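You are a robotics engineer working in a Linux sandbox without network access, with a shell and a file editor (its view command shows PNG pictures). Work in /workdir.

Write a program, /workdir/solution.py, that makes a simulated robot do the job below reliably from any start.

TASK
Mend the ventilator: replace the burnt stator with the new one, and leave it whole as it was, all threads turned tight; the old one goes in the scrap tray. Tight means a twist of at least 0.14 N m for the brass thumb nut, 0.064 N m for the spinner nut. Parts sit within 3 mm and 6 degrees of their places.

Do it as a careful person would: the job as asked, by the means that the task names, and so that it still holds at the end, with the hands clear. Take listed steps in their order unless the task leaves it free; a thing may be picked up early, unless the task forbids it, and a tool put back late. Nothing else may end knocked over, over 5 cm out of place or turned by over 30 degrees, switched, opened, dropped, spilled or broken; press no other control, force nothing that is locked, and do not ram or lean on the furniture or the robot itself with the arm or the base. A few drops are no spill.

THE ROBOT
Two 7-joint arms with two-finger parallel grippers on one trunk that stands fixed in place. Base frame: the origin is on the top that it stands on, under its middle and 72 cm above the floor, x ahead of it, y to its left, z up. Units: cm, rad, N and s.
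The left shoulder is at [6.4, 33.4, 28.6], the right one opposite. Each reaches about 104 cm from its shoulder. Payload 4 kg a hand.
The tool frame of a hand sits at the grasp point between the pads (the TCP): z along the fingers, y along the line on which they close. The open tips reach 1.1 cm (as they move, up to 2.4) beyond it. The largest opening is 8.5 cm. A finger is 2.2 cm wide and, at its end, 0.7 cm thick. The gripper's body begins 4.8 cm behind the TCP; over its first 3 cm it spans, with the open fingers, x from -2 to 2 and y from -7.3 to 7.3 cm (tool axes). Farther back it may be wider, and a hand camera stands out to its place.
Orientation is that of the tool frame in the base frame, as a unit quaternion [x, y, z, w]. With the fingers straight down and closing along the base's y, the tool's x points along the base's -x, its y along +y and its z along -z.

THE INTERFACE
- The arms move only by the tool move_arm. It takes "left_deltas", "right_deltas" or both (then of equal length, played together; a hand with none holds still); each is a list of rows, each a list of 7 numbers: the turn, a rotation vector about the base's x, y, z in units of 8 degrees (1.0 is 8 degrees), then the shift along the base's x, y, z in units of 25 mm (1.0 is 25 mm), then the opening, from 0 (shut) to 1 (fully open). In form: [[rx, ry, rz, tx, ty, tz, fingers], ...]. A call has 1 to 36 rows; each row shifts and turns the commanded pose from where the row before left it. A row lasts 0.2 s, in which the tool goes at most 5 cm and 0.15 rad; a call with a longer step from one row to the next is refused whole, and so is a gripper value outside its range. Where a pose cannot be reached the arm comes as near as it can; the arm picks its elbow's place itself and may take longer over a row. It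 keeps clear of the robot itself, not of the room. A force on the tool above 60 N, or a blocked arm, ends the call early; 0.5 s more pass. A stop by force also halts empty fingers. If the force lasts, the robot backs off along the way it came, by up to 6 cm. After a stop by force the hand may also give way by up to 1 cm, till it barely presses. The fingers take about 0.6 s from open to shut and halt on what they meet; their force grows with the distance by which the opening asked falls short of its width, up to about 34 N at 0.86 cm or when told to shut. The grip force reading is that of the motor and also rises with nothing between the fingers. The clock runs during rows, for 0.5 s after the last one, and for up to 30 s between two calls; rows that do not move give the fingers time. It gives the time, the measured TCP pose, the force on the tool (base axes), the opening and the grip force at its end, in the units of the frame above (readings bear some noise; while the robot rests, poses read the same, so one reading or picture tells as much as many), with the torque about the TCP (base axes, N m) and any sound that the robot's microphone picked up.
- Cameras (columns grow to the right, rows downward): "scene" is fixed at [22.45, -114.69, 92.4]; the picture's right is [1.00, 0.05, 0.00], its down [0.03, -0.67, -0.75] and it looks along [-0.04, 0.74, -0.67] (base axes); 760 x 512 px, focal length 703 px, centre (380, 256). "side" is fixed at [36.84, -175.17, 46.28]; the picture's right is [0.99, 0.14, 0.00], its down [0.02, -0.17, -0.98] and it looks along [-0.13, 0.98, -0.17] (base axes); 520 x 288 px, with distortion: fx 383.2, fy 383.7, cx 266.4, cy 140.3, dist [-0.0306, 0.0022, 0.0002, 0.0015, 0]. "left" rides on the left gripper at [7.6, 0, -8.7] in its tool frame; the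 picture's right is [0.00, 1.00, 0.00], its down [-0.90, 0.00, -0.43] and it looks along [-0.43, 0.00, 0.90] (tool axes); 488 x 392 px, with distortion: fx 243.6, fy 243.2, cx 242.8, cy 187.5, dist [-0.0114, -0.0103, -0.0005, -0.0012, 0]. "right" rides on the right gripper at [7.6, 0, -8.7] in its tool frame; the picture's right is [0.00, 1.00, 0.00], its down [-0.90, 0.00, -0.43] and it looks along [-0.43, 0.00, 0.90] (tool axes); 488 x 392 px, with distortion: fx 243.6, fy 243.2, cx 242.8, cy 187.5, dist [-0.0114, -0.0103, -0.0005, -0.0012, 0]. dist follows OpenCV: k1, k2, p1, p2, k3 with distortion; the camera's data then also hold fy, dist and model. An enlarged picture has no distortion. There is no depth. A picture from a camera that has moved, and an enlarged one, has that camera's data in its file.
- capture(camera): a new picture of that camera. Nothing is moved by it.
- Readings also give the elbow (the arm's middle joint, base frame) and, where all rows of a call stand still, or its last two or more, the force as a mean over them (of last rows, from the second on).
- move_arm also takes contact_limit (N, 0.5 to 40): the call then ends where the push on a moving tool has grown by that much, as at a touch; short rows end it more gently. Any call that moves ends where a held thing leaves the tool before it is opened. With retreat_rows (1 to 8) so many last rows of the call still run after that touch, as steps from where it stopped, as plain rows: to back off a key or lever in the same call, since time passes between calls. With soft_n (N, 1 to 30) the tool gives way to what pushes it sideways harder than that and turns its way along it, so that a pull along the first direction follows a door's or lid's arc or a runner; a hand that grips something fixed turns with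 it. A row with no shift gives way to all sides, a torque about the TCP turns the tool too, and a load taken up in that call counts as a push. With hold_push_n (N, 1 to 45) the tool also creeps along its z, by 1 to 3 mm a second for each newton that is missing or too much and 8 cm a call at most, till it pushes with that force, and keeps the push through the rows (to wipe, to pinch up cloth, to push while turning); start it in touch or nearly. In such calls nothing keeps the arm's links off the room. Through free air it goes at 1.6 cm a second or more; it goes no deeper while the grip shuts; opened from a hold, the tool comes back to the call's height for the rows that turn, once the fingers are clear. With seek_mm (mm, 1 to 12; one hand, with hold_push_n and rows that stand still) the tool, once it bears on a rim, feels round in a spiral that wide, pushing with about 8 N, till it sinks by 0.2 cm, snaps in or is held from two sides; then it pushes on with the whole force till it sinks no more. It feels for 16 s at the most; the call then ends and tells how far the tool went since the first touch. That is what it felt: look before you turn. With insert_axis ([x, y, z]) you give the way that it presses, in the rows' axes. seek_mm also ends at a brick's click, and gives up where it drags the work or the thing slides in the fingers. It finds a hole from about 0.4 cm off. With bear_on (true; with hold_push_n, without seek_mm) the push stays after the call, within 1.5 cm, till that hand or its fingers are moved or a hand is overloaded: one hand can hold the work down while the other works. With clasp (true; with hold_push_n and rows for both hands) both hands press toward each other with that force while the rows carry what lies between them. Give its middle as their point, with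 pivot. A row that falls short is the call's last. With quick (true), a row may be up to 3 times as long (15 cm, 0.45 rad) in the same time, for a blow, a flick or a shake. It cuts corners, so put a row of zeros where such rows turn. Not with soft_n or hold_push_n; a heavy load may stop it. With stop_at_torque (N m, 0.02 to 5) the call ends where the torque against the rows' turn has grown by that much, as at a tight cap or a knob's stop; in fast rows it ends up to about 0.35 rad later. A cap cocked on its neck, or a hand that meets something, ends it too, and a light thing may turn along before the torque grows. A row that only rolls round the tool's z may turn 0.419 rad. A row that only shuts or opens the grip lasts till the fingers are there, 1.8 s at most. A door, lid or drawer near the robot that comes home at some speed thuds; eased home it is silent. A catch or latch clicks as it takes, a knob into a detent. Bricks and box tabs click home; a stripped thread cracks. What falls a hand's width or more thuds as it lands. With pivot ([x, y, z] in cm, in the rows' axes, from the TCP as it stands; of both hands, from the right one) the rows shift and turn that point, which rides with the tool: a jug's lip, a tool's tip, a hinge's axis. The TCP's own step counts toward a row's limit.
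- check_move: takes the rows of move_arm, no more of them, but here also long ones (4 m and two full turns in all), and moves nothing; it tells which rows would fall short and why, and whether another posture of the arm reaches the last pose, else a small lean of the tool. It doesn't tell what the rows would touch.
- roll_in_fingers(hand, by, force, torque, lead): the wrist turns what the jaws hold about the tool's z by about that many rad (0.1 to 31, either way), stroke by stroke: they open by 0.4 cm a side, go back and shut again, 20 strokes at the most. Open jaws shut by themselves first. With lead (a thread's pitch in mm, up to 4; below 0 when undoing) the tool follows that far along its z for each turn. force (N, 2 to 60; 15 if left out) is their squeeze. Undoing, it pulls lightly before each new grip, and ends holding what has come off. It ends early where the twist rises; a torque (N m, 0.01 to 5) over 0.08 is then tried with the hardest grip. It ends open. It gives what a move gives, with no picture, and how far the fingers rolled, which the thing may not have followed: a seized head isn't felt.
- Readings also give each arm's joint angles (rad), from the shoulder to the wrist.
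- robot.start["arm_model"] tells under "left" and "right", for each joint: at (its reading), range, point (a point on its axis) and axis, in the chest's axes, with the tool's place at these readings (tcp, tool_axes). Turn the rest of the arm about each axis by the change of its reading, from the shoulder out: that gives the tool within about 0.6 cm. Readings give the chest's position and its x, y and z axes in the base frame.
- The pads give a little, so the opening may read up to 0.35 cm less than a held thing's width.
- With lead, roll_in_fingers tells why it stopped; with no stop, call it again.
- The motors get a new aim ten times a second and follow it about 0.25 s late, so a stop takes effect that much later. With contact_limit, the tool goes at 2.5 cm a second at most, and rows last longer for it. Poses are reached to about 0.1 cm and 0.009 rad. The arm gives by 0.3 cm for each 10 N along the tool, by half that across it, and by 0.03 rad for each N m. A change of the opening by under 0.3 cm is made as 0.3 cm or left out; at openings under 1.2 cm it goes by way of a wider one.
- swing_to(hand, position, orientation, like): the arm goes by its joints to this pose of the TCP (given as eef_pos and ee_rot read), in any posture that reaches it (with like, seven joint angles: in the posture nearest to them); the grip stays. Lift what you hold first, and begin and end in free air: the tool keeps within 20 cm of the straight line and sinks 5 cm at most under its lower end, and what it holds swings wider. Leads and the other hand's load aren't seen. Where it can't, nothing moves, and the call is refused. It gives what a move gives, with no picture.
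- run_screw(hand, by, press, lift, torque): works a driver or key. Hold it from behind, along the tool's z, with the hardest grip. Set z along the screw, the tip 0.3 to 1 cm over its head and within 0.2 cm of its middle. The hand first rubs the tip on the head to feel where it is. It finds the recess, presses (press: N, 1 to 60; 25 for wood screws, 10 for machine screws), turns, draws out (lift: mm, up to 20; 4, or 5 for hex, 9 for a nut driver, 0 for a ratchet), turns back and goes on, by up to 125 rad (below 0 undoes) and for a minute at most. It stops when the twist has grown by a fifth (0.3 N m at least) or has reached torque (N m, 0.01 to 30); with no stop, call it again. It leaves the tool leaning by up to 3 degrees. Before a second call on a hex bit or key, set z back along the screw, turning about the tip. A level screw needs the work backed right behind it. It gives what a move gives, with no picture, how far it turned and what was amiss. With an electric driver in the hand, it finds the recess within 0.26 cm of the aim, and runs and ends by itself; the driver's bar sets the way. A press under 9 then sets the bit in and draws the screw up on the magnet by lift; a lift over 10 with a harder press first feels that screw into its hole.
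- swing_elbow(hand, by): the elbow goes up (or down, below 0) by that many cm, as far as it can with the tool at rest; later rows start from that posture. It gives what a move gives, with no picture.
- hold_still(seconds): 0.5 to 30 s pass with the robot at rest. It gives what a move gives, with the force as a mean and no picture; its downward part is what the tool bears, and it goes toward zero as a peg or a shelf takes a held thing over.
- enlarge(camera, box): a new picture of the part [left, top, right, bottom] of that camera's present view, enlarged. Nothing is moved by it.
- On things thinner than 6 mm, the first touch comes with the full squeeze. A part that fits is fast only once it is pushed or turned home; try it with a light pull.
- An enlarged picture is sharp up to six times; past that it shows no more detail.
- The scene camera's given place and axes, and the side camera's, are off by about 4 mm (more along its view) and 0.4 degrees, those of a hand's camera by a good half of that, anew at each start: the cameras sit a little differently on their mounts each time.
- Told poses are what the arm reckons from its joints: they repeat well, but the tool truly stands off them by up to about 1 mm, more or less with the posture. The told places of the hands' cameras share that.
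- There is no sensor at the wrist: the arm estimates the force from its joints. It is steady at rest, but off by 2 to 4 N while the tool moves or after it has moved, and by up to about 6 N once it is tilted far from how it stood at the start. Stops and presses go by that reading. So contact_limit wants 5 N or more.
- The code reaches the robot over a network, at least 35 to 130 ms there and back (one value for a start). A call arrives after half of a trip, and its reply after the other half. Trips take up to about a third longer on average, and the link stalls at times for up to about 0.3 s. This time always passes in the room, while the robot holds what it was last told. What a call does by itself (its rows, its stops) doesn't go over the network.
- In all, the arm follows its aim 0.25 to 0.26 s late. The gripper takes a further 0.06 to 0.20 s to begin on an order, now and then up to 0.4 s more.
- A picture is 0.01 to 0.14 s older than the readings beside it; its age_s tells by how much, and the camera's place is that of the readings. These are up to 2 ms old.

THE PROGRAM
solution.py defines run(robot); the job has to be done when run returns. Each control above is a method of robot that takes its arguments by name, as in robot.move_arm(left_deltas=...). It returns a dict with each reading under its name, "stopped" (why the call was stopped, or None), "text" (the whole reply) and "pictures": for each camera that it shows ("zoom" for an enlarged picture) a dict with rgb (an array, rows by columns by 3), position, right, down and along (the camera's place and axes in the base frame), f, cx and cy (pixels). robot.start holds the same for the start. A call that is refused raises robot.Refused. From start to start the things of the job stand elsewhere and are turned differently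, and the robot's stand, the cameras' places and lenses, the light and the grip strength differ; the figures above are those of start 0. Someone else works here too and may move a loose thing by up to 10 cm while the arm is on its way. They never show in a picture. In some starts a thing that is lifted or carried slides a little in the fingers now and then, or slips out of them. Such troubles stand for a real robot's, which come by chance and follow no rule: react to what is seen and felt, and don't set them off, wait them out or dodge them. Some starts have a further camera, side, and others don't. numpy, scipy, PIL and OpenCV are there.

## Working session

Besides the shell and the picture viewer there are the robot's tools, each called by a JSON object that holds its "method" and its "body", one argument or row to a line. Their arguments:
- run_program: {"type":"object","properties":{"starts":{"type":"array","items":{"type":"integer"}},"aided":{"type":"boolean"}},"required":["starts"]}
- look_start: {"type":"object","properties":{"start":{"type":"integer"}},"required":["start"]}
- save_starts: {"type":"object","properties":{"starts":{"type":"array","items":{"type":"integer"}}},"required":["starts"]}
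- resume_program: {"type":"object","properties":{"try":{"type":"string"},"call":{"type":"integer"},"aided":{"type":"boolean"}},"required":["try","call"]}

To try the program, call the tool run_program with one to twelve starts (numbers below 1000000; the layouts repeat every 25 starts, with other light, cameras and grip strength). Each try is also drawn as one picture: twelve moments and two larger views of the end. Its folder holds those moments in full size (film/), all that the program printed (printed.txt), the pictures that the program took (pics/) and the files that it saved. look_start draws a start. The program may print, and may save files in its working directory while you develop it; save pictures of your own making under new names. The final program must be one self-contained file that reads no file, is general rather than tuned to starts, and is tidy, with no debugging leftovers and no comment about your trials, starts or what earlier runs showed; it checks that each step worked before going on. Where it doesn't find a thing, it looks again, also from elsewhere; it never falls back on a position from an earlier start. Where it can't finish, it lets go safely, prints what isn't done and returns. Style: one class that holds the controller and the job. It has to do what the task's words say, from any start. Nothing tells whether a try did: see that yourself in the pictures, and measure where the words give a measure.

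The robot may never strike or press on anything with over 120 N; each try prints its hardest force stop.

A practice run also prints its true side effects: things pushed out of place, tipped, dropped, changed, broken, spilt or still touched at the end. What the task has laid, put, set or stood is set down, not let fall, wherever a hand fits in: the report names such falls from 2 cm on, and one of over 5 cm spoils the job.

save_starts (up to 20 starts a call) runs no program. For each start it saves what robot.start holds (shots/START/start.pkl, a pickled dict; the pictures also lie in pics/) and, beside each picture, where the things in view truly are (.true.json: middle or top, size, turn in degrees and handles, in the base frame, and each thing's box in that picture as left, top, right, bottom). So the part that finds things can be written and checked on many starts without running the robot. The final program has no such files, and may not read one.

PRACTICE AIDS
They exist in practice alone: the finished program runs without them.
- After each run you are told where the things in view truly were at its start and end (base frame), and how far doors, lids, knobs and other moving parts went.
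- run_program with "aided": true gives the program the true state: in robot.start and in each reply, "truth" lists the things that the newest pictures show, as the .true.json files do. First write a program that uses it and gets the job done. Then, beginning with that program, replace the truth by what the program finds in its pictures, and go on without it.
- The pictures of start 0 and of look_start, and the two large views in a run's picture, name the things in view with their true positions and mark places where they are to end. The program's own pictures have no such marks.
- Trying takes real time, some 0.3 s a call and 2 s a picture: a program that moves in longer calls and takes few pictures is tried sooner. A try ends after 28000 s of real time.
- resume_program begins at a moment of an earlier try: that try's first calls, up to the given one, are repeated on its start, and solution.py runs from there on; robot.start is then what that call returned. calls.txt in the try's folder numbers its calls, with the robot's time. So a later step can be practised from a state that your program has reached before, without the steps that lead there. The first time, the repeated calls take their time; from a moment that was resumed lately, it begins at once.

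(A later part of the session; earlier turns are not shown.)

View /workdir/pics/m.png

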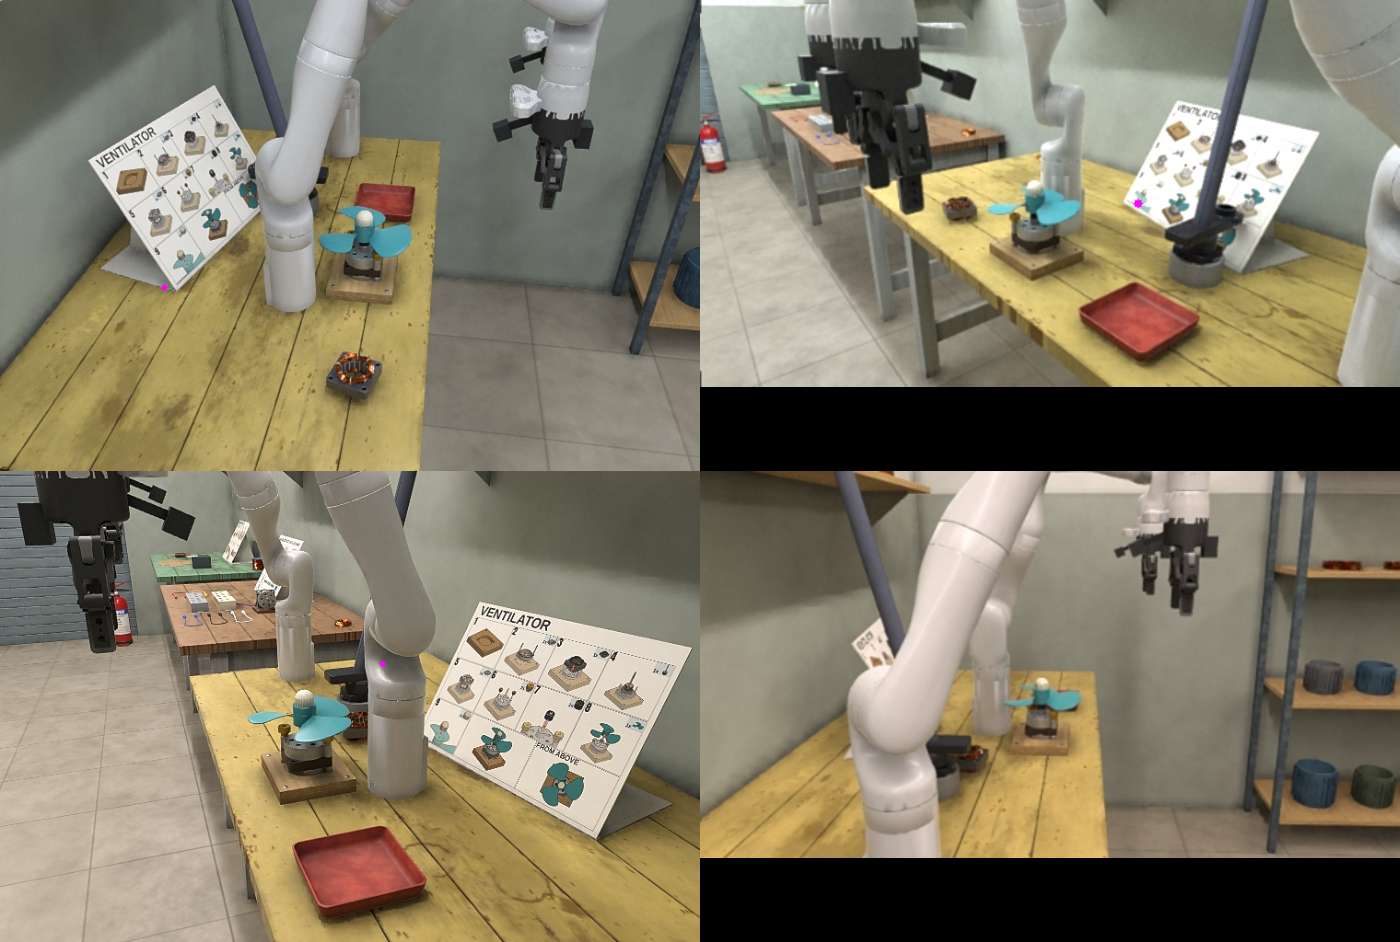

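```bash
cd /workdir; wc -l src/*; cat src/10_head.py src/20_arm.py src/30_move.py
```

```text
  114 src/10_head.py
  225 src/20_arm.py
  216 src/30_move.py
  118 src/40_see.py
  142 src/45_fit.py
  131 src/47_find.py
  149 src/50_survey.py
  242 src/60_handle.py
  294 src/70_job.py
 1631 total
"""Mend the ventilator: swap its burnt stator for the new one and build it up again.

Lengths are in cm and angles in degrees, unless a name or a comment says otherwise.
A pose is a place and a rotation matrix; a part's place is the middle of its underside.
"""
from contextlib import suppress
from functools import cache
from itertools import combinations, product
from types import SimpleNamespace

import cv2
import numpy as np
from scipy import ndimage
from scipy.optimize import least_squares, minimize
from scipy.sparse.csgraph import dijkstra
from scipy.spatial.transform import Rotation


class Mender:
    """The controller and the job."""

    HANDS = ("left", "right")
    UP = np.array([0.0, 0.0, 1.0])
    FULL_GAP = 8.5
    CAMERA_AT = np.array([7.6, 0.0, -8.6])
    # The mast between the arms, as spheres: x, y, z, radius.
    MAST = np.array([(0, 0, 2.5, 5.2)]
                    + [(x, y, 9.8, 1.9) for x in (-8, -5, -2, 1, 4, 6.5) for y in (-1.7, 1.7)]
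                    + [(-0.27 * (z - 10), 0, z, 2.3) for z in range(12, 80, 3)])
    BENCH_LOW, BENCH_HIGH, CELL = np.array([-30.0, -85.0]), np.array([45.0, 85.0]), 0.5

    # The ventilator. seat: height of a part's underside when it is built in; width: between the
    # fingers; hold and floor: the height at which they take it and the lowest that they may reach;
    # period: the turn after which it looks the same; leans: how the hand may lean at the motor;
    # tilts: the greatest tilt that is looked for after a fall.
    PARTS = {kind: SimpleNamespace(**dict(zip(
        ("seat", "height", "radius", "width", "hold", "floor", "period", "leans", "tilts"), row))) for kind, row in {
        "spinner": (13.8, 2.3, 1.6, 3.2, 0.9, 0.25, 30, (0,), 180),
        "impeller": (10.4, 3.4, 9.4, 3.96, 3.1, 2.43, 360, (0, -18, 18), 90),
        "collar": (8.8, 1.4, 1.05, 2.12, 0.9, 0.22, 30, (0,), 90),
        "nut": (7.4, 1.8, 1.1, 2.2, 1.3, 0.69, 30, (0, 6, -6), 180),
        "shell": (5.2, 3.6, 4.9, 2.12, 3.1, 2.42, 180, (0,), 180),
        "stator": (2.15, 4.3, 4.9, 7.4, 2.0, 1.35, 90, (-60, -47), 90)}.items()}
    # Threads: turns from first catch to tight, rise per turn, the hand's sweep, twist to tighten in N m.
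    THREADS = {"spinner": SimpleNamespace(turns=3.0, pitch=0.08, sweep=120.0, twist=0.11),
               "nut": SimpleNamespace(turns=6.0, pitch=0.1, sweep=96.0, twist=0.24)}
    STUDS = {"first nut": np.array([2.93, -2.93, 0.0]), "second nut": np.array([-2.93, 2.93, 0.0])}
    BASE_TOP, STUD_TOP, SHAFT_TOP, CLEAR, TRAY_FLOOR = 2.3, 8.8, 13.8, 15.2, 0.4
    BLADE_GAP, KEY_PLAY = 42.0, 19.0
    # Edges to be seen, as upright prisms: x, y, radius, bottom, top and, if not round, the half
    # lengths of the straight sides. One without height is a hole's mouth or a flat disc; it faces
    # up, or down where its bottom is None.
    SHAPES = {
        "spinner": [(0, 0, 1.55, -0.05, 1.33), (0, 0, 0.3, None, 0.0)],
        "impeller": [(0, 0, 2.0, 1.9, 3.4), (0, 0, 0.28, 3.4, 3.4)],
        "collar": [(0, 0, 1.05, 0.0, 1.4), (0, 0, 0.53, 1.4, 1.4), (0, 0, 0.53, None, 0.0)],
        "nut": [(0, 0, 1.03, 0.7, 1.8), (0, 0, 0.6, 0.0, 0.7), (0, 0, 0.33, 1.8, 1.8), (0, 0, 0.33, None, 0.0)],
        "shell": [(0, 0, 3.68, 0.0, 2.22), (0, 0, 1.08, 2.2, 3.6)]
                 + [(x, -x, radius, *face) for x in (-2.95, 2.95) for radius in (0.73, 0.35) for face in ((2.2, 2.2), (None, 2.0))]
                 + [(2.4 * np.cos(angle), 2.4 * np.sin(angle), 0.44, 2.2, 2.2) for angle in np.radians(range(45, 405, 60))],
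        "stator": [(0, 0, 0.64, 1.3, 3.11, 3.03, 3.03)] + [(x, y, 0.37, 3.11, 3.11) for x in (-2.93, 2.93) for y in (-2.93, 2.93)],
        "tray": [(0, 0, 1.2, 2.53, 2.53, 5.76, 5.76)],
        "base": [(0, 0, 0.05, 0.0, 2.3, 6.45, 7.47), (0, 0, 1.57, 13.8, 15.1), (0, 0, 2.0, 13.8, 13.8)]
                + [(x, y, 0.4, 2.35, 2.35) for x in (-5.32, 5.32) for y in (-6.33, 6.33)],
        "studs": [(x, -x, *rod) for x in (-2.95, 2.95) for rod in ((0.29, 5.3, 8.68), (0.2, 8.8, 8.8))]
                 + [(0, 0, 1.95, 5.55, 5.55), (0, 0, 0.7, 6.0, 6.0)],
        "stud": [(0, 0, 0.29, 7.4, 8.7), (0, 0, 0.2, 8.8, 8.8), (0, 0, 0.74, 7.4, 7.4)],
        "shaft": [(0, 0, 0.4, 10.2, 12.4), (0, 0, 0.24, 12.4, 13.67), (0, 0, 0.15, 13.8, 13.8)]}
    DOME = (0.61, 1.76)  # the spinner's cap: height of its sphere's middle, and radius
    # tint and leeway: colour, as the difference from the bench's; shade: dark or bright; ring and level: where
    # on the thing that colour shows; beyond: the radius from which it no longer does; field: the radius
    # of a close look; sure: the least agreement with its edges that counts as seeing it.
    LOOKS = {kind: SimpleNamespace(**dict(zip(
        ("tint", "leeway", "shade", "ring", "level", "beyond", "field", "sure"), row))) for kind, row in {
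        "spinner": ((-0.09, -0.39), (0.09, 0.14), 1, (0.0, 1.4), 1.3, 2.3, 3.2, 0.26),
        "impeller": ((-0.85, -0.53), (0.55, 0.3), 0, (0.0, 8.0), 1.3, 11.0, 4.4, 0.38),
        "collar": ((-0.11, -0.47), (0.12, 0.19), -1, (0.5, 1.0), 1.2, 1.7, 2.7, 0.4),
        "nut": ((0.06, 0.48), (0.19, 0.35), 0, (0.3, 1.0), 1.6, 1.7, 2.7, 0.36),
        "shell": ((-0.12, -0.48), (0.09, 0.14), 1, (0.0, 3.5), 2.0, 5.2, 6.4, 0.38),
        "burnt stator": ((-0.03, -0.42), (0.15, 0.19), -1, (2.4, 3.6), 3.2, 5.6, 6.4, 0.34),
        "new stator": ((0.62, 0.35), (0.4, 0.5), 0, (2.3, 3.1), 3.9, 4.0, 6.4, 0.34),
        "tray": ((0.7, -0.5), (0.4, 0.3), 0, (0.0, 7.0), 1.6, 10.5, 12.0, 0.25)}.items()}

    class Slipped(Exception):
        """The part has left the fingers."""

    class Blocked(Exception):
        """The arm cannot get to a pose."""

    def __init__(self, robot):
        self.robot = robot
        self.now = robot.start
        chest = np.array(self.now["chest position"], float)
        self.arm = {}
        for hand, side in zip(self.HANDS, (1, -1)):
            model = robot.start["arm_model"][hand]
            axes = np.array(model["axis"], float)
            self.arm[hand] = SimpleNamespace(
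                at=np.array(model["at"]), range=np.array(model["range"]),
                points=np.array(model["point"]) + chest,
                axes=axes / np.linalg.norm(axes, axis=1, keepdims=True),
                tcp=np.array(model["tcp"]) + chest,
                tool=Rotation.from_matrix(np.array(model["tool_axes"]).T).as_matrix(),
                side=side, home=(np.array([38.0, 55.0 * side, 32.0]), self.tool(34 * side)),
                aim=self.pose(hand), gap=self.now[hand + "_finger_gap"], mount=np.zeros(6), held=None, barred=[], trail=[],
                tint=np.array([0.14, 0.56]))
        for hand, arm in self.arm.items():
            arm.resting = self.spheres(hand, self.postures(hand, arm.home[0][None], arm.home[1][None])[0])
        self.cells = self.grid(self.BENCH_LOW, self.BENCH_HIGH, self.CELL)
        self.bare = np.zeros(self.cells.shape[:2], bool)
        self.columns, self.bounds, self.front = np.zeros((0, 4)), np.array([-68.0, 68.0]), self.BENCH_HIGH[0]
        self.things, self.seats, self.built, self.blades_at_first = {}, {}, set(), 0.0
        self.worker, self.helper = self.HANDS

    # ------------------------------------------------------------------ geometry

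    @staticmethod
    def spin(angle):
        """Rotation about the vertical; an array of angles gives an array of them."""
        return Rotation.from_rotvec(np.multiply.outer(angle, [0.0, 0.0, 1.0]), degrees=True).as_matrix()

    @staticmethod
    def heading(angle):
        return np.array([np.cos(np.radians(angle)), np.sin(np.radians(angle)), 0.0])

    @staticmethod
    def bearing(vector):
        return float(np.degrees(np.arctan2(vector[1], vector[0])))

    @staticmethod
    def wrap(angle, period=360.0):
        return (angle + period / 2) % period - period / 2

    @classmethod
    def yaw(cls, pose):
        return cls.bearing(pose[1][:, 1]) - 90.0

    @staticmethod
    def compose(outer, inner):
        return outer[0] + outer[1] @ inner[0], outer[1] @ inner[1]

    @staticmethod
    def invert(pose):
        return -pose[1].T @ pose[0], pose[1].T

    @classmethod
    def tool(cls, yaw, lean=0.0):
        """Fingers down, camera toward yaw; the hand leans toward (+) or away from (-) the camera."""
        tip = Rotation.from_euler("y", lean, degrees=True).as_matrix()
        return cls.spin(yaw) @ tip @ np.diag([1.0, -1.0, -1.0])

    @staticmethod
    def tip(gap):
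        """How far the finger tips reach beyond the TCP at this opening."""
        return float(np.sqrt(5.715 ** 2 - (gap / 2 - 0.49) ** 2) - 3.25)

    @staticmethod
    def kind(name):
        return name.split()[-1]

    def part(self, name):
        return self.PARTS[self.kind(name)]

    # ------------------------------------------------------------------ arm model

    def pose(self, hand):
        return (np.array(self.now[hand + "_eef_pos"], float),
                Rotation.from_quat(self.now[hand + "_ee_rot"]).as_matrix())

    def joints(self, hand):
        return np.array(self.now[hand + "_joint angles"], float)

    def hand_yaw(self, hand):
        return self.yaw(self.arm[hand].aim) + 180.0

    def other(self, hand):
        return self.HANDS[1 - self.HANDS.index(hand)]

    def chain(self, hand, q):
        """Tool poses, joint points and joint axes for a batch of postures."""
        arm = self.arm[hand]
        turn, shift = np.tile(np.eye(3), (len(q), 1, 1)), np.zeros((len(q), 3))
        points, axes = [], []
        for point, axis, angle in zip(arm.points, arm.axes, (q - arm.at).T):
            points.append(turn @ point + shift)
            axes.append(turn @ axis)
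            step = Rotation.from_rotvec(axes[-1] * angle[:, None]).as_matrix()
            turn = step @ turn
            shift = np.einsum("nij,nj->ni", step, shift - points[-1]) + points[-1]
        return turn @ arm.tcp + shift, turn @ arm.tool, np.stack(points, 1), np.stack(axes, 1)

    def solve(self, hand, places, turns, seeds, rounds=25):
        """Postures for a batch of tool poses, and which of the poses they reach."""
        low, high = self.arm[hand].range.T + np.array([[0.05], [-0.05]])
        q = np.array(seeds, float)
        for _ in range(rounds):
            place, turn, points, axes = self.chain(hand, q)
            twist = Rotation.from_matrix(turns @ turn.transpose(0, 2, 1)).as_rotvec()
            error = np.hstack([places - place, 30 * twist])
            reached = np.linalg.norm(error, axis=1) < 0.1
            if reached.all():
                break
            jacobian = np.concatenate([np.cross(axes, place[:, None] - points), 30 * axes], 2)
            for _ in range(2):
                square = jacobian.transpose(0, 2, 1) @ jacobian + 4 * np.eye(6)
                step = (jacobian @ np.linalg.solve(square, error[..., None]))[..., 0]
                jacobian[((q <= low) & (step < 0)) | ((q >= high) & (step > 0))] = 0.0
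            step *= 0.4 / np.maximum(0.4, np.abs(step).max(1, keepdims=True))
            q = np.clip(q + step, low, high)
        return q, reached

    def spare(self, hand, q):
        """How far the joints are from their ends, in rad; the elbow's swivel can make up for the last one."""
        low, high = self.arm[hand].range.T
        return np.minimum(np.minimum(q - low, high - q)[:, :6].min(1), 1.2 - np.abs(np.sin(q[:, 1]) * q[:, 2]))

    def wrists(self, hand, places, turns):
        """The wrist's middle, seen from the shoulder, for a batch of tool poses."""
        arm = self.arm[hand]
        return places - np.linalg.norm(arm.tcp - arm.points[5]) * turns[:, :, 2] - arm.points[1]

    def postures(self, hand, places, turns):
        """Elbow-up postures for a batch of tool poses, found from a straight, unturned arm."""
        wrists = self.wrists(hand, places, turns)
        seeds = np.tile([0.0, 0.45, 0.0, 1.7, 0.0, 1.0, 0.0], (len(places), 1))
        seeds[:, 0] = np.arctan2(wrists[:, 1], wrists[:, 0]) * np.sign(self.arm[hand].axes[0, 2])
        _, turn, _, axes = self.chain(hand, seeds)
        swivel = Rotation.from_matrix(turns @ turn.transpose(0, 2, 1)).as_quat(canonical=True)
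        seeds[:, 6] = np.clip(2 * np.arctan2((swivel[:, :3] * axes[:, 6]).sum(1), swivel[:, 3]), -3, 3)
        q, reached = self.solve(hand, places, turns, seeds)
        wound = np.flatnonzero(np.abs(q[:, 6]) > 2.99)
        if len(wound):
            seeds = q[wound] * [1, 1, 1, 1, 1, 1, -1]
            other, found = self.solve(hand, places[wound], turns[wound], seeds)
            better = found & (~reached[wound] | (np.abs(other[:, 2]) < np.abs(q[wound, 2])))
            q[wound[better]], reached[wound[better]] = other[better], True
        return q, reached

    def body(self, hand, q, gap):
        """Spheres round the hand and round the links, for a batch of postures."""
        half, tip = gap / 2, self.tip(gap)
        side = [(0, half + 0.4, tip - 1.1, 1.1), (0, half + 0.7, tip - 2.9, 1.3),
                (0, half + 1.5, tip - 4.9, 1.9), (0, 3.7 + 0.42 * half, tip - 7.4, 1.7),
                (0, 5.0 + 0.22 * half, -9.0, 1.7), (6.0, 2.6, -15.6, 2.6)]
        balls = np.array(side + [(x, -y, z, r) for x, y, z, r in side]
                         + [(0, 0, -7.4, 2.8), (0, 0, -11, 4.0), (8.3, 0, -10.1, 2.1), (-4.3, 0, -11, 1.9),
                            (0, 0, -15, 4.2), (0, 0, -19, 4.4), (0, 0, -23, 4.4), (0, 0, -27, 4.8)])
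        place, turn, points, _ = self.chain(hand, q)
        centres = place[:, None] + balls[:, :3] @ turn.transpose(0, 2, 1)
        along = np.linspace(0, 1, 7)[None, :, None]
        links = np.concatenate([points[:, a, None] * (1 - along) + points[:, b, None] * along
                                for a, b in ((1, 3), (3, 5))], 1)
        return (centres, balls[:, 3]), (links, np.repeat([6.0, 5.0], 7))

    def spheres(self, hand, q=None, gap=FULL_GAP):
        """The arm in these postures, or as it stands now, as spheres: x, y, z, radius."""
        if q is None:
            q, gap = self.joints(hand)[None], self.now[hand + "_finger_gap"]
        return np.vstack([np.c_[centres.reshape(-1, 3), np.tile(radii, len(q))]
                          for centres, radii in self.body(hand, q, gap)])

    def load(self, hand, q):
        """Spheres round the held part, for a batch of postures."""
        held = self.arm[hand].held
        part = self.part(held.name)
        ring = [self.heading(angle) * (part.radius - part.height / 2) for angle in range(0, 360, 24)]
        balls = held.pose[0] + (np.array(ring + [np.zeros(3)]) + self.UP * part.height / 2) @ held.pose[1].T
        place, turn = self.chain(hand, q)[:2]
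        return place[:, None] + balls @ turn.transpose(0, 2, 1), np.full(len(balls), part.height / 2)

    @staticmethod
    def apart(centres, radii, balls):
< truncated lines 284-285 >
...       return (distance - radii[:, None] - balls[:, 3]).min((1, 2))

    @staticmethod
    def above(centres, radii, columns):
        """Least distance from spheres to upright columns (x, y, radius, top)."""
        out = np.linalg.norm(centres[:, :, None, :2] - columns[:, :2], axis=3) - columns[:, 2]
        over = centres[:, :, None, 2] - columns[:, 3]
        distance = np.hypot(np.maximum(out, 0), np.maximum(over, 0)) + np.minimum(np.maximum(out, over), 0)
        return (distance - radii[:, None]).min((1, 2))

    def outline(self, name):
        """A known thing as upright columns: x, y, radius, top."""
        kind, (place, turn) = self.kind(name), self.things[name]
        if kind == "base":
            shape = [(x, y, 2.2, self.BASE_TOP) for x in (-4.6, -1.5, 1.5, 4.6) for y in (-5.6, -2.8, 0, 2.8, 5.6)]
        elif kind == "rotor":
            shape = [(0, 0, 3.7, 6.0), (0, 0, 0.5, self.SHAFT_TOP)]
            shape += [(*stud[:2], 0.5, self.STUD_TOP) for stud in self.STUDS.values()]
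        elif kind == "tray":
            shape = [(*(self.spin(side) @ [6.6, along, 0])[:2], 0.7, 2.5)
                     for side in (0, 90, 180, 270) for along in np.arange(-6.4, 6.5, 1.6)] + [(0, 0, 6.5, -2.0)]
        elif kind == "stator":
            shape = [(0, 0, 3.7, 4.3)] + [(x, y, 1.3, 3.2) for x in (-2.5, 2.5) for y in (-2.5, 2.5)]
        else:
            part = self.part(name)
            shape = [(0, 0, part.radius, min(part.height, 2.3)), (0, 0, part.width / 2, part.height)]
        shape = np.array(shape, float)
        return np.c_[place[:2] + shape[:, :2] @ turn[:2, :2].T, shape[:, 2], place[2] + shape[:, 3]]

    def obstacles(self, skip=()):
        """Columns for the arms' feet, for known things and for whatever else stands on the bench."""
        feet = [(*arm.points[0, :2], 4.8, 30.0) for arm in self.arm.values()]
        return np.vstack([feet, self.columns] + [self.outline(name) for name in self.things if name not in skip])

    def clearance(self, hand, q, gap, skip=(), rival=None):
        """Free room round the arm and its load for a batch of postures."""
        robot = np.vstack([self.MAST + [0, 0, 0, 0.7], self.spheres(self.other(hand)) if rival is None else rival])
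        columns, room = self.obstacles(skip), []
        for batch in np.array_split(q, 1 + len(q) // 30):
            (centres, radii), (links, thick) = self.body(hand, batch, gap)
            own = np.linalg.norm(centres[:, :, None] - links[:, None, :3], axis=3) - radii[:, None] - thick[0]
            gaps = [self.above(centres, radii, columns), self.apart(centres, radii, robot),
                    self.apart(links, thick, robot), own.min((1, 2)) - 0.5,
                    (centres[:, :, 2] - radii).min(1) + 1.5, links[:, :, 0].min(1) + 18.0,
                    (np.ptp(self.bounds) / 2 - np.abs(centres[:, :, 1] - self.bounds.mean()) - radii).min(1)]
            if self.arm[hand].held:
                gaps += [self.above(*self.load(hand, batch), columns), self.apart(*self.load(hand, batch), robot)]
            room.append(np.min(gaps, axis=0))
        return np.concatenate(room)

    def ease(self, hand, places, turns, gap, skip=(), rival=None):
        """How well the arm can take each of these poses: 0 at best, minus infinity where it cannot."""
        ease = np.full(len(places), -np.inf)
        span = np.linalg.norm(self.wrists(hand, places, turns), axis=1)
        usable = (span > 26.0) & (span < 71.5)
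        for place, turn in self.arm[hand].barred:
            usable &= (np.linalg.norm(places - place, axis=1) > 3.0) | (np.abs(turns - turn).max((1, 2)) > 0.2)
        index = np.flatnonzero(usable)
        if len(index):
            q, reached = self.postures(hand, places[index], turns[index])
            spare = self.spare(hand, q)
            room = self.clearance(hand, q, gap, skip, self.arm[self.other(hand)].resting if rival is None else rival)
            cost = (3.0 - np.minimum(room, 3.0)) + 3 * np.maximum(0.6 - spare, 0) + 0.15 * np.abs(q[:, 6])
            ease[index] = np.where(reached & (room > 0.3) & (spare > 0.12), -cost, -np.inf)
        return ease

    # ------------------------------------------------------------------ motion

    @staticmethod
    def between(start, end, stride=4.0, sweep=8.4):
        """Evenly spaced poses on the straight way from one pose to another, without the first."""
        shift = end[0] - start[0]
        twist = Rotation.from_matrix(end[1] @ start[1].T).as_rotvec()
        count = int(max(1, np.ceil(np.linalg.norm(shift) / stride),
                        np.ceil(np.degrees(np.linalg.norm(twist)) / sweep)))
        return [(start[0] + shift * part, Rotation.from_rotvec(twist * part).as_matrix() @ start[1])
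                for part in np.arange(1, count + 1) / count]

    def rows(self, hand, steps):
        """(place, turn, gap) steps as the argument that move_arm takes."""
        rows, (place, turn) = [], self.arm[hand].aim
        for new_place, new_turn, gap in steps:
            twist = Rotation.from_matrix(new_turn @ turn.T).as_rotvec(degrees=True)
            rows.append(np.r_[twist / 8, (new_place - place) / 2.5, np.clip(gap / self.FULL_GAP, 0, 1)].round(7).tolist())
            place, turn = new_place, new_turn
        return {hand + "_deltas": rows}

    def play(self, hand, steps, **options):
        """Run (place, turn, gap) steps. Returns whether all of them were done."""
        arm = self.arm[hand]
        for first in range(0, len(steps), 36):
            start, chunk = arm.aim, steps[first:first + 36]
            self.now = self.robot.move_arm(**self.rows(hand, chunk), **options)
            arm.aim, arm.gap = chunk[-1][:2], chunk[-1][2]
            cut_short = bool(self.now["stopped"]) or "out of reach" in self.now["text"]
            if cut_short:
                arm.aim = self.stopped_at(hand, start[0], arm.aim[0])
            self.check_hold(hand)
            if cut_short:
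                return False
        return True

    def stopped_at(self, hand, start, end):
        """The commanded pose after a call that ended early: on its line, as far as the tool got."""
        place, turn = self.pose(hand)
        way = (end - start) / max(np.linalg.norm(end - start), 1e-9)
        on_line = start + way * ((place - start) @ way)
        aimed = self.arm[hand].aim[1]
        if np.linalg.norm(on_line - place) > 0.3 or Rotation.from_matrix(aimed @ turn.T).magnitude() > 0.03:
            return place, turn
        return on_line, aimed

    def check_hold(self, hand):
        """Raise Slipped when the fingers have closed on the place where the part was."""
        held = self.arm[hand].held
        if held and self.now[hand + "_finger_gap"] < self.part(held.name).width - 0.7:
            self.release(hand)
            raise self.Slipped(held.name)

    def release(self, hand):
        """Book the held part as standing where the hand has it now."""
        arm = self.arm[hand]
        place, turn = self.compose(self.pose(hand), arm.held.pose)
        self.things[arm.held.name] = place, self.spin(self.yaw((place, turn)))
        arm.held = None

    def glide(self, hand, *poses, gap=None, stride=4.0, **options):
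        """Straight moves through these poses."""
        arm = self.arm[hand]
        gap = arm.gap if gap is None else gap
        steps, start = [], arm.aim
        for end in poses:
            steps += [(*pose, gap) for pose in self.between(start, end, stride)]
            start = end
        return self.play(hand, steps, **options)

    def shift(self, hand, by, **options):
        place, turn = self.arm[hand].aim
        return self.glide(hand, (place + by, turn), **options)

    def settle(self, hand, pose):
        """Creep onto a pose until the readings agree with it."""
        for _ in range(3):
            error = pose[0] - self.pose(hand)[0]
            if np.linalg.norm(error[:2]) < 0.045 or np.linalg.norm(error) > 0.4:
                break
            self.shift(hand, 0.8 * error)

    def grip(self, hand, gap):
        """Drive the fingers to an opening and return the opening that they reach."""
        self.play(hand, [(*self.arm[hand].aim, gap)])
        return self.now[hand + "_finger_gap"]

    def sweep(self, hand, start, end):
        """The postures on the way from one to another when all joints turn evenly."""
        fine = np.linspace(start, end, 12)
        length = np.linalg.norm(np.diff(self.chain(hand, fine)[0], axis=0), axis=1).sum()
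        return np.linspace(start, end, 2 + int(max(length / 2.0, np.abs(end - start).max() / 0.12)))

    def waypoints(self, hand, goal):
        """The present and the goal's posture, then some passed lately, some near both and some out in the open."""
        arm = self.arm[hand]
        ends = [self.solve(hand, arm.aim[0][None], arm.aim[1][None], self.joints(hand)[None])[0],
                self.postures(hand, goal[0][None], goal[1][None])[0]]
        nodes = ends + arm.trail[-5:]
        shifts = np.array([(0, 0, 5), (0, 0, 10), (0, 0, 17), (6, 0, 8), (12, 0, 16),
                           (3, 7, 10), (3, -7, 10), (14, 10, 18), (14, -10, 18)])
        hubs = np.array(list(product((28, 42), np.arange(-15, 60, 18) * arm.side, (32,))))
        for (place, turn), q in zip((arm.aim, goal), ends):
            near = self.solve(hand, place + shifts, np.tile(turn, (len(shifts), 1, 1)), np.tile(q, (len(shifts), 1)))
            far = self.postures(hand, hubs, np.tile(turn, (len(hubs), 1, 1)))
            nodes += [found[reached & (self.spare(hand, found) > 0.15)] for found, reached in (near, far)]
        return np.vstack(nodes)

    def route(self, hand, goal, gap, failed, margin):
        """The legs, as postures, of the shortest clear way to a pose; none where there is no way."""
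        nodes = self.waypoints(hand, goal)
        room = self.clearance(hand, nodes, gap)
        usable = (room > 0.5) | (np.arange(len(nodes)) < 2)
        nodes, room = nodes[usable], room[usable]
        places = self.chain(hand, nodes)[0]
        cost = 6.0 + np.linalg.norm(places[:, None] - places, axis=2) + 8 * np.abs(nodes[:, None] - nodes).max(2)
        for leg in failed:
            cost[np.ix_(*(np.abs(nodes - end).max(1) < 0.35 for end in leg[[0, -1]]))] = 0.0
        legs = {}
        while room[1] > -0.4:
            before = dijkstra(cost, indices=0, return_predecessors=True)[1]
            if before[1] < 0:
                break
            stops = [1]
            while stops[0]:
                stops.insert(0, before[stops[0]])
            pairs = list(zip(stops, stops[1:]))
            for a, b in (pair for pair in pairs if pair not in legs):
                leg = self.sweep(hand, nodes[a], nodes[b])
                ramp = 0.1 * np.arange(len(leg)) - 0.3
                needed = np.minimum(margin, np.minimum(room[a] + ramp, room[b] + ramp[::-1]))
                if (self.clearance(hand, leg, gap) < needed).any():
                    cost[a, b] = 0.0
                    break
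                legs[a, b] = leg
            else:
                return [legs[pair] for pair in pairs]
        return []

    def follow(self, hand, leg, gap, goal=None):
        """Lead the tool along the poses of these postures, in stretches that keep the elbow up."""
        poses = list(zip(*self.chain(hand, leg[1:])[:2]))
        poses = (poses[:-1] + [goal or poses[-1]])[::-1][::1 if self.arm[hand].held else 2][::-1]
        count = min(len(poses), 1 + int(max(np.ptp(leg[:, 0]) / 0.9, len(poses) / 36)))
        for stretch in np.array_split(np.arange(len(poses)), count):
            stretch = [poses[index] for index in stretch]
            if not (self.reaches(hand, stretch) and self.glide(hand, *stretch, gap=gap, stride=4.9)):
                return False
            self.raise_elbow(hand)
        self.arm[hand].trail.append(leg[[0, -1]])
        return True

    def reaches(self, hand, poses):
        """Ask the robot whether straight moves through these poses are within its reach."""
        steps = [(*pose, self.arm[hand].gap) for pose in poses]
        return "fall short" not in self.robot.check_move(**self.rows(hand, steps))["text"]

    def travel(self, hand, goal, gap=None):
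        """Go through free air to a pose, in the posture that suits it."""
        arm, failed = self.arm[hand], []
        gap = arm.gap if gap is None else gap
        self.raise_elbow(hand)
        for attempt in range(7):
            narrow = min(gap, arm.gap)
            width = self.now[hand + "_finger_gap"] if arm.held else narrow
            legs = self.route(hand, goal, width, failed, 1.3) or self.route(hand, goal, width, failed, 0.5)
            for leg in legs:
                if not self.follow(hand, leg, narrow, goal if leg is legs[-1] else None):
                    failed.append(leg)
                    break
            else:
                if legs:
                    if gap != narrow:
                        self.grip(hand, gap)
                    return
            if (attempt == 3 or not legs) and not self.unwind(hand):
                break
        arm.barred.append(goal)
        raise self.Blocked("the %s arm has no clear way" % hand)

    def unwind(self, hand):
        """Get out of an awkward posture by a swing in the open. Returns whether the posture changed."""
        arm = self.arm[hand]
        if np.abs(self.postures(hand, arm.aim[0][None], arm.aim[1][None])[0] - self.joints(hand)).max() < 0.6:
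            return False
        place, turn = arm.aim
        ways = [(np.r_[place[:2], max(place[2], 32.0)], turn), (np.array([max(place[0], 40.0), place[1], 34.0]), turn)]
        return self.reaches(hand, ways) and self.glide(hand, *ways) and self.swing(hand)

    def swing(self, hand):
        """Change to the usual posture for the present pose, which lies in the open. Returns whether it was done."""
        arm = self.arm[hand]
        like = self.postures(hand, arm.aim[0][None], arm.aim[1][None])[0][0]
        try:
            self.now = self.robot.swing_to(hand=hand, position=arm.aim[0].tolist(), like=like.tolist(),
                                           orientation=Rotation.from_matrix(arm.aim[1]).as_quat().tolist())
        except self.robot.Refused:
            return False
        arm.aim = self.pose(hand)
        self.check_hold(hand)
        return True

    def raise_elbow(self, hand):
        """Bring the elbow back up when it has wandered sideways."""
        if abs(np.sin(self.joints(hand)[1:3]).prod()) > 0.14:
            self.now = self.robot.swing_elbow(hand=hand, by=25.0)
            self.check_hold(hand)

    def rest(self, hand):
        """Take an empty hand out to its side, clear of the bench and of the other arm."""
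        arm = self.arm[hand]
        if np.linalg.norm(arm.aim[0] - arm.home[0]) > 1.0:
            self.travel(hand, arm.home, self.FULL_GAP)
            if np.abs(self.spheres(hand) - arm.resting).max() > 3.0:
                self.swing(hand)
```

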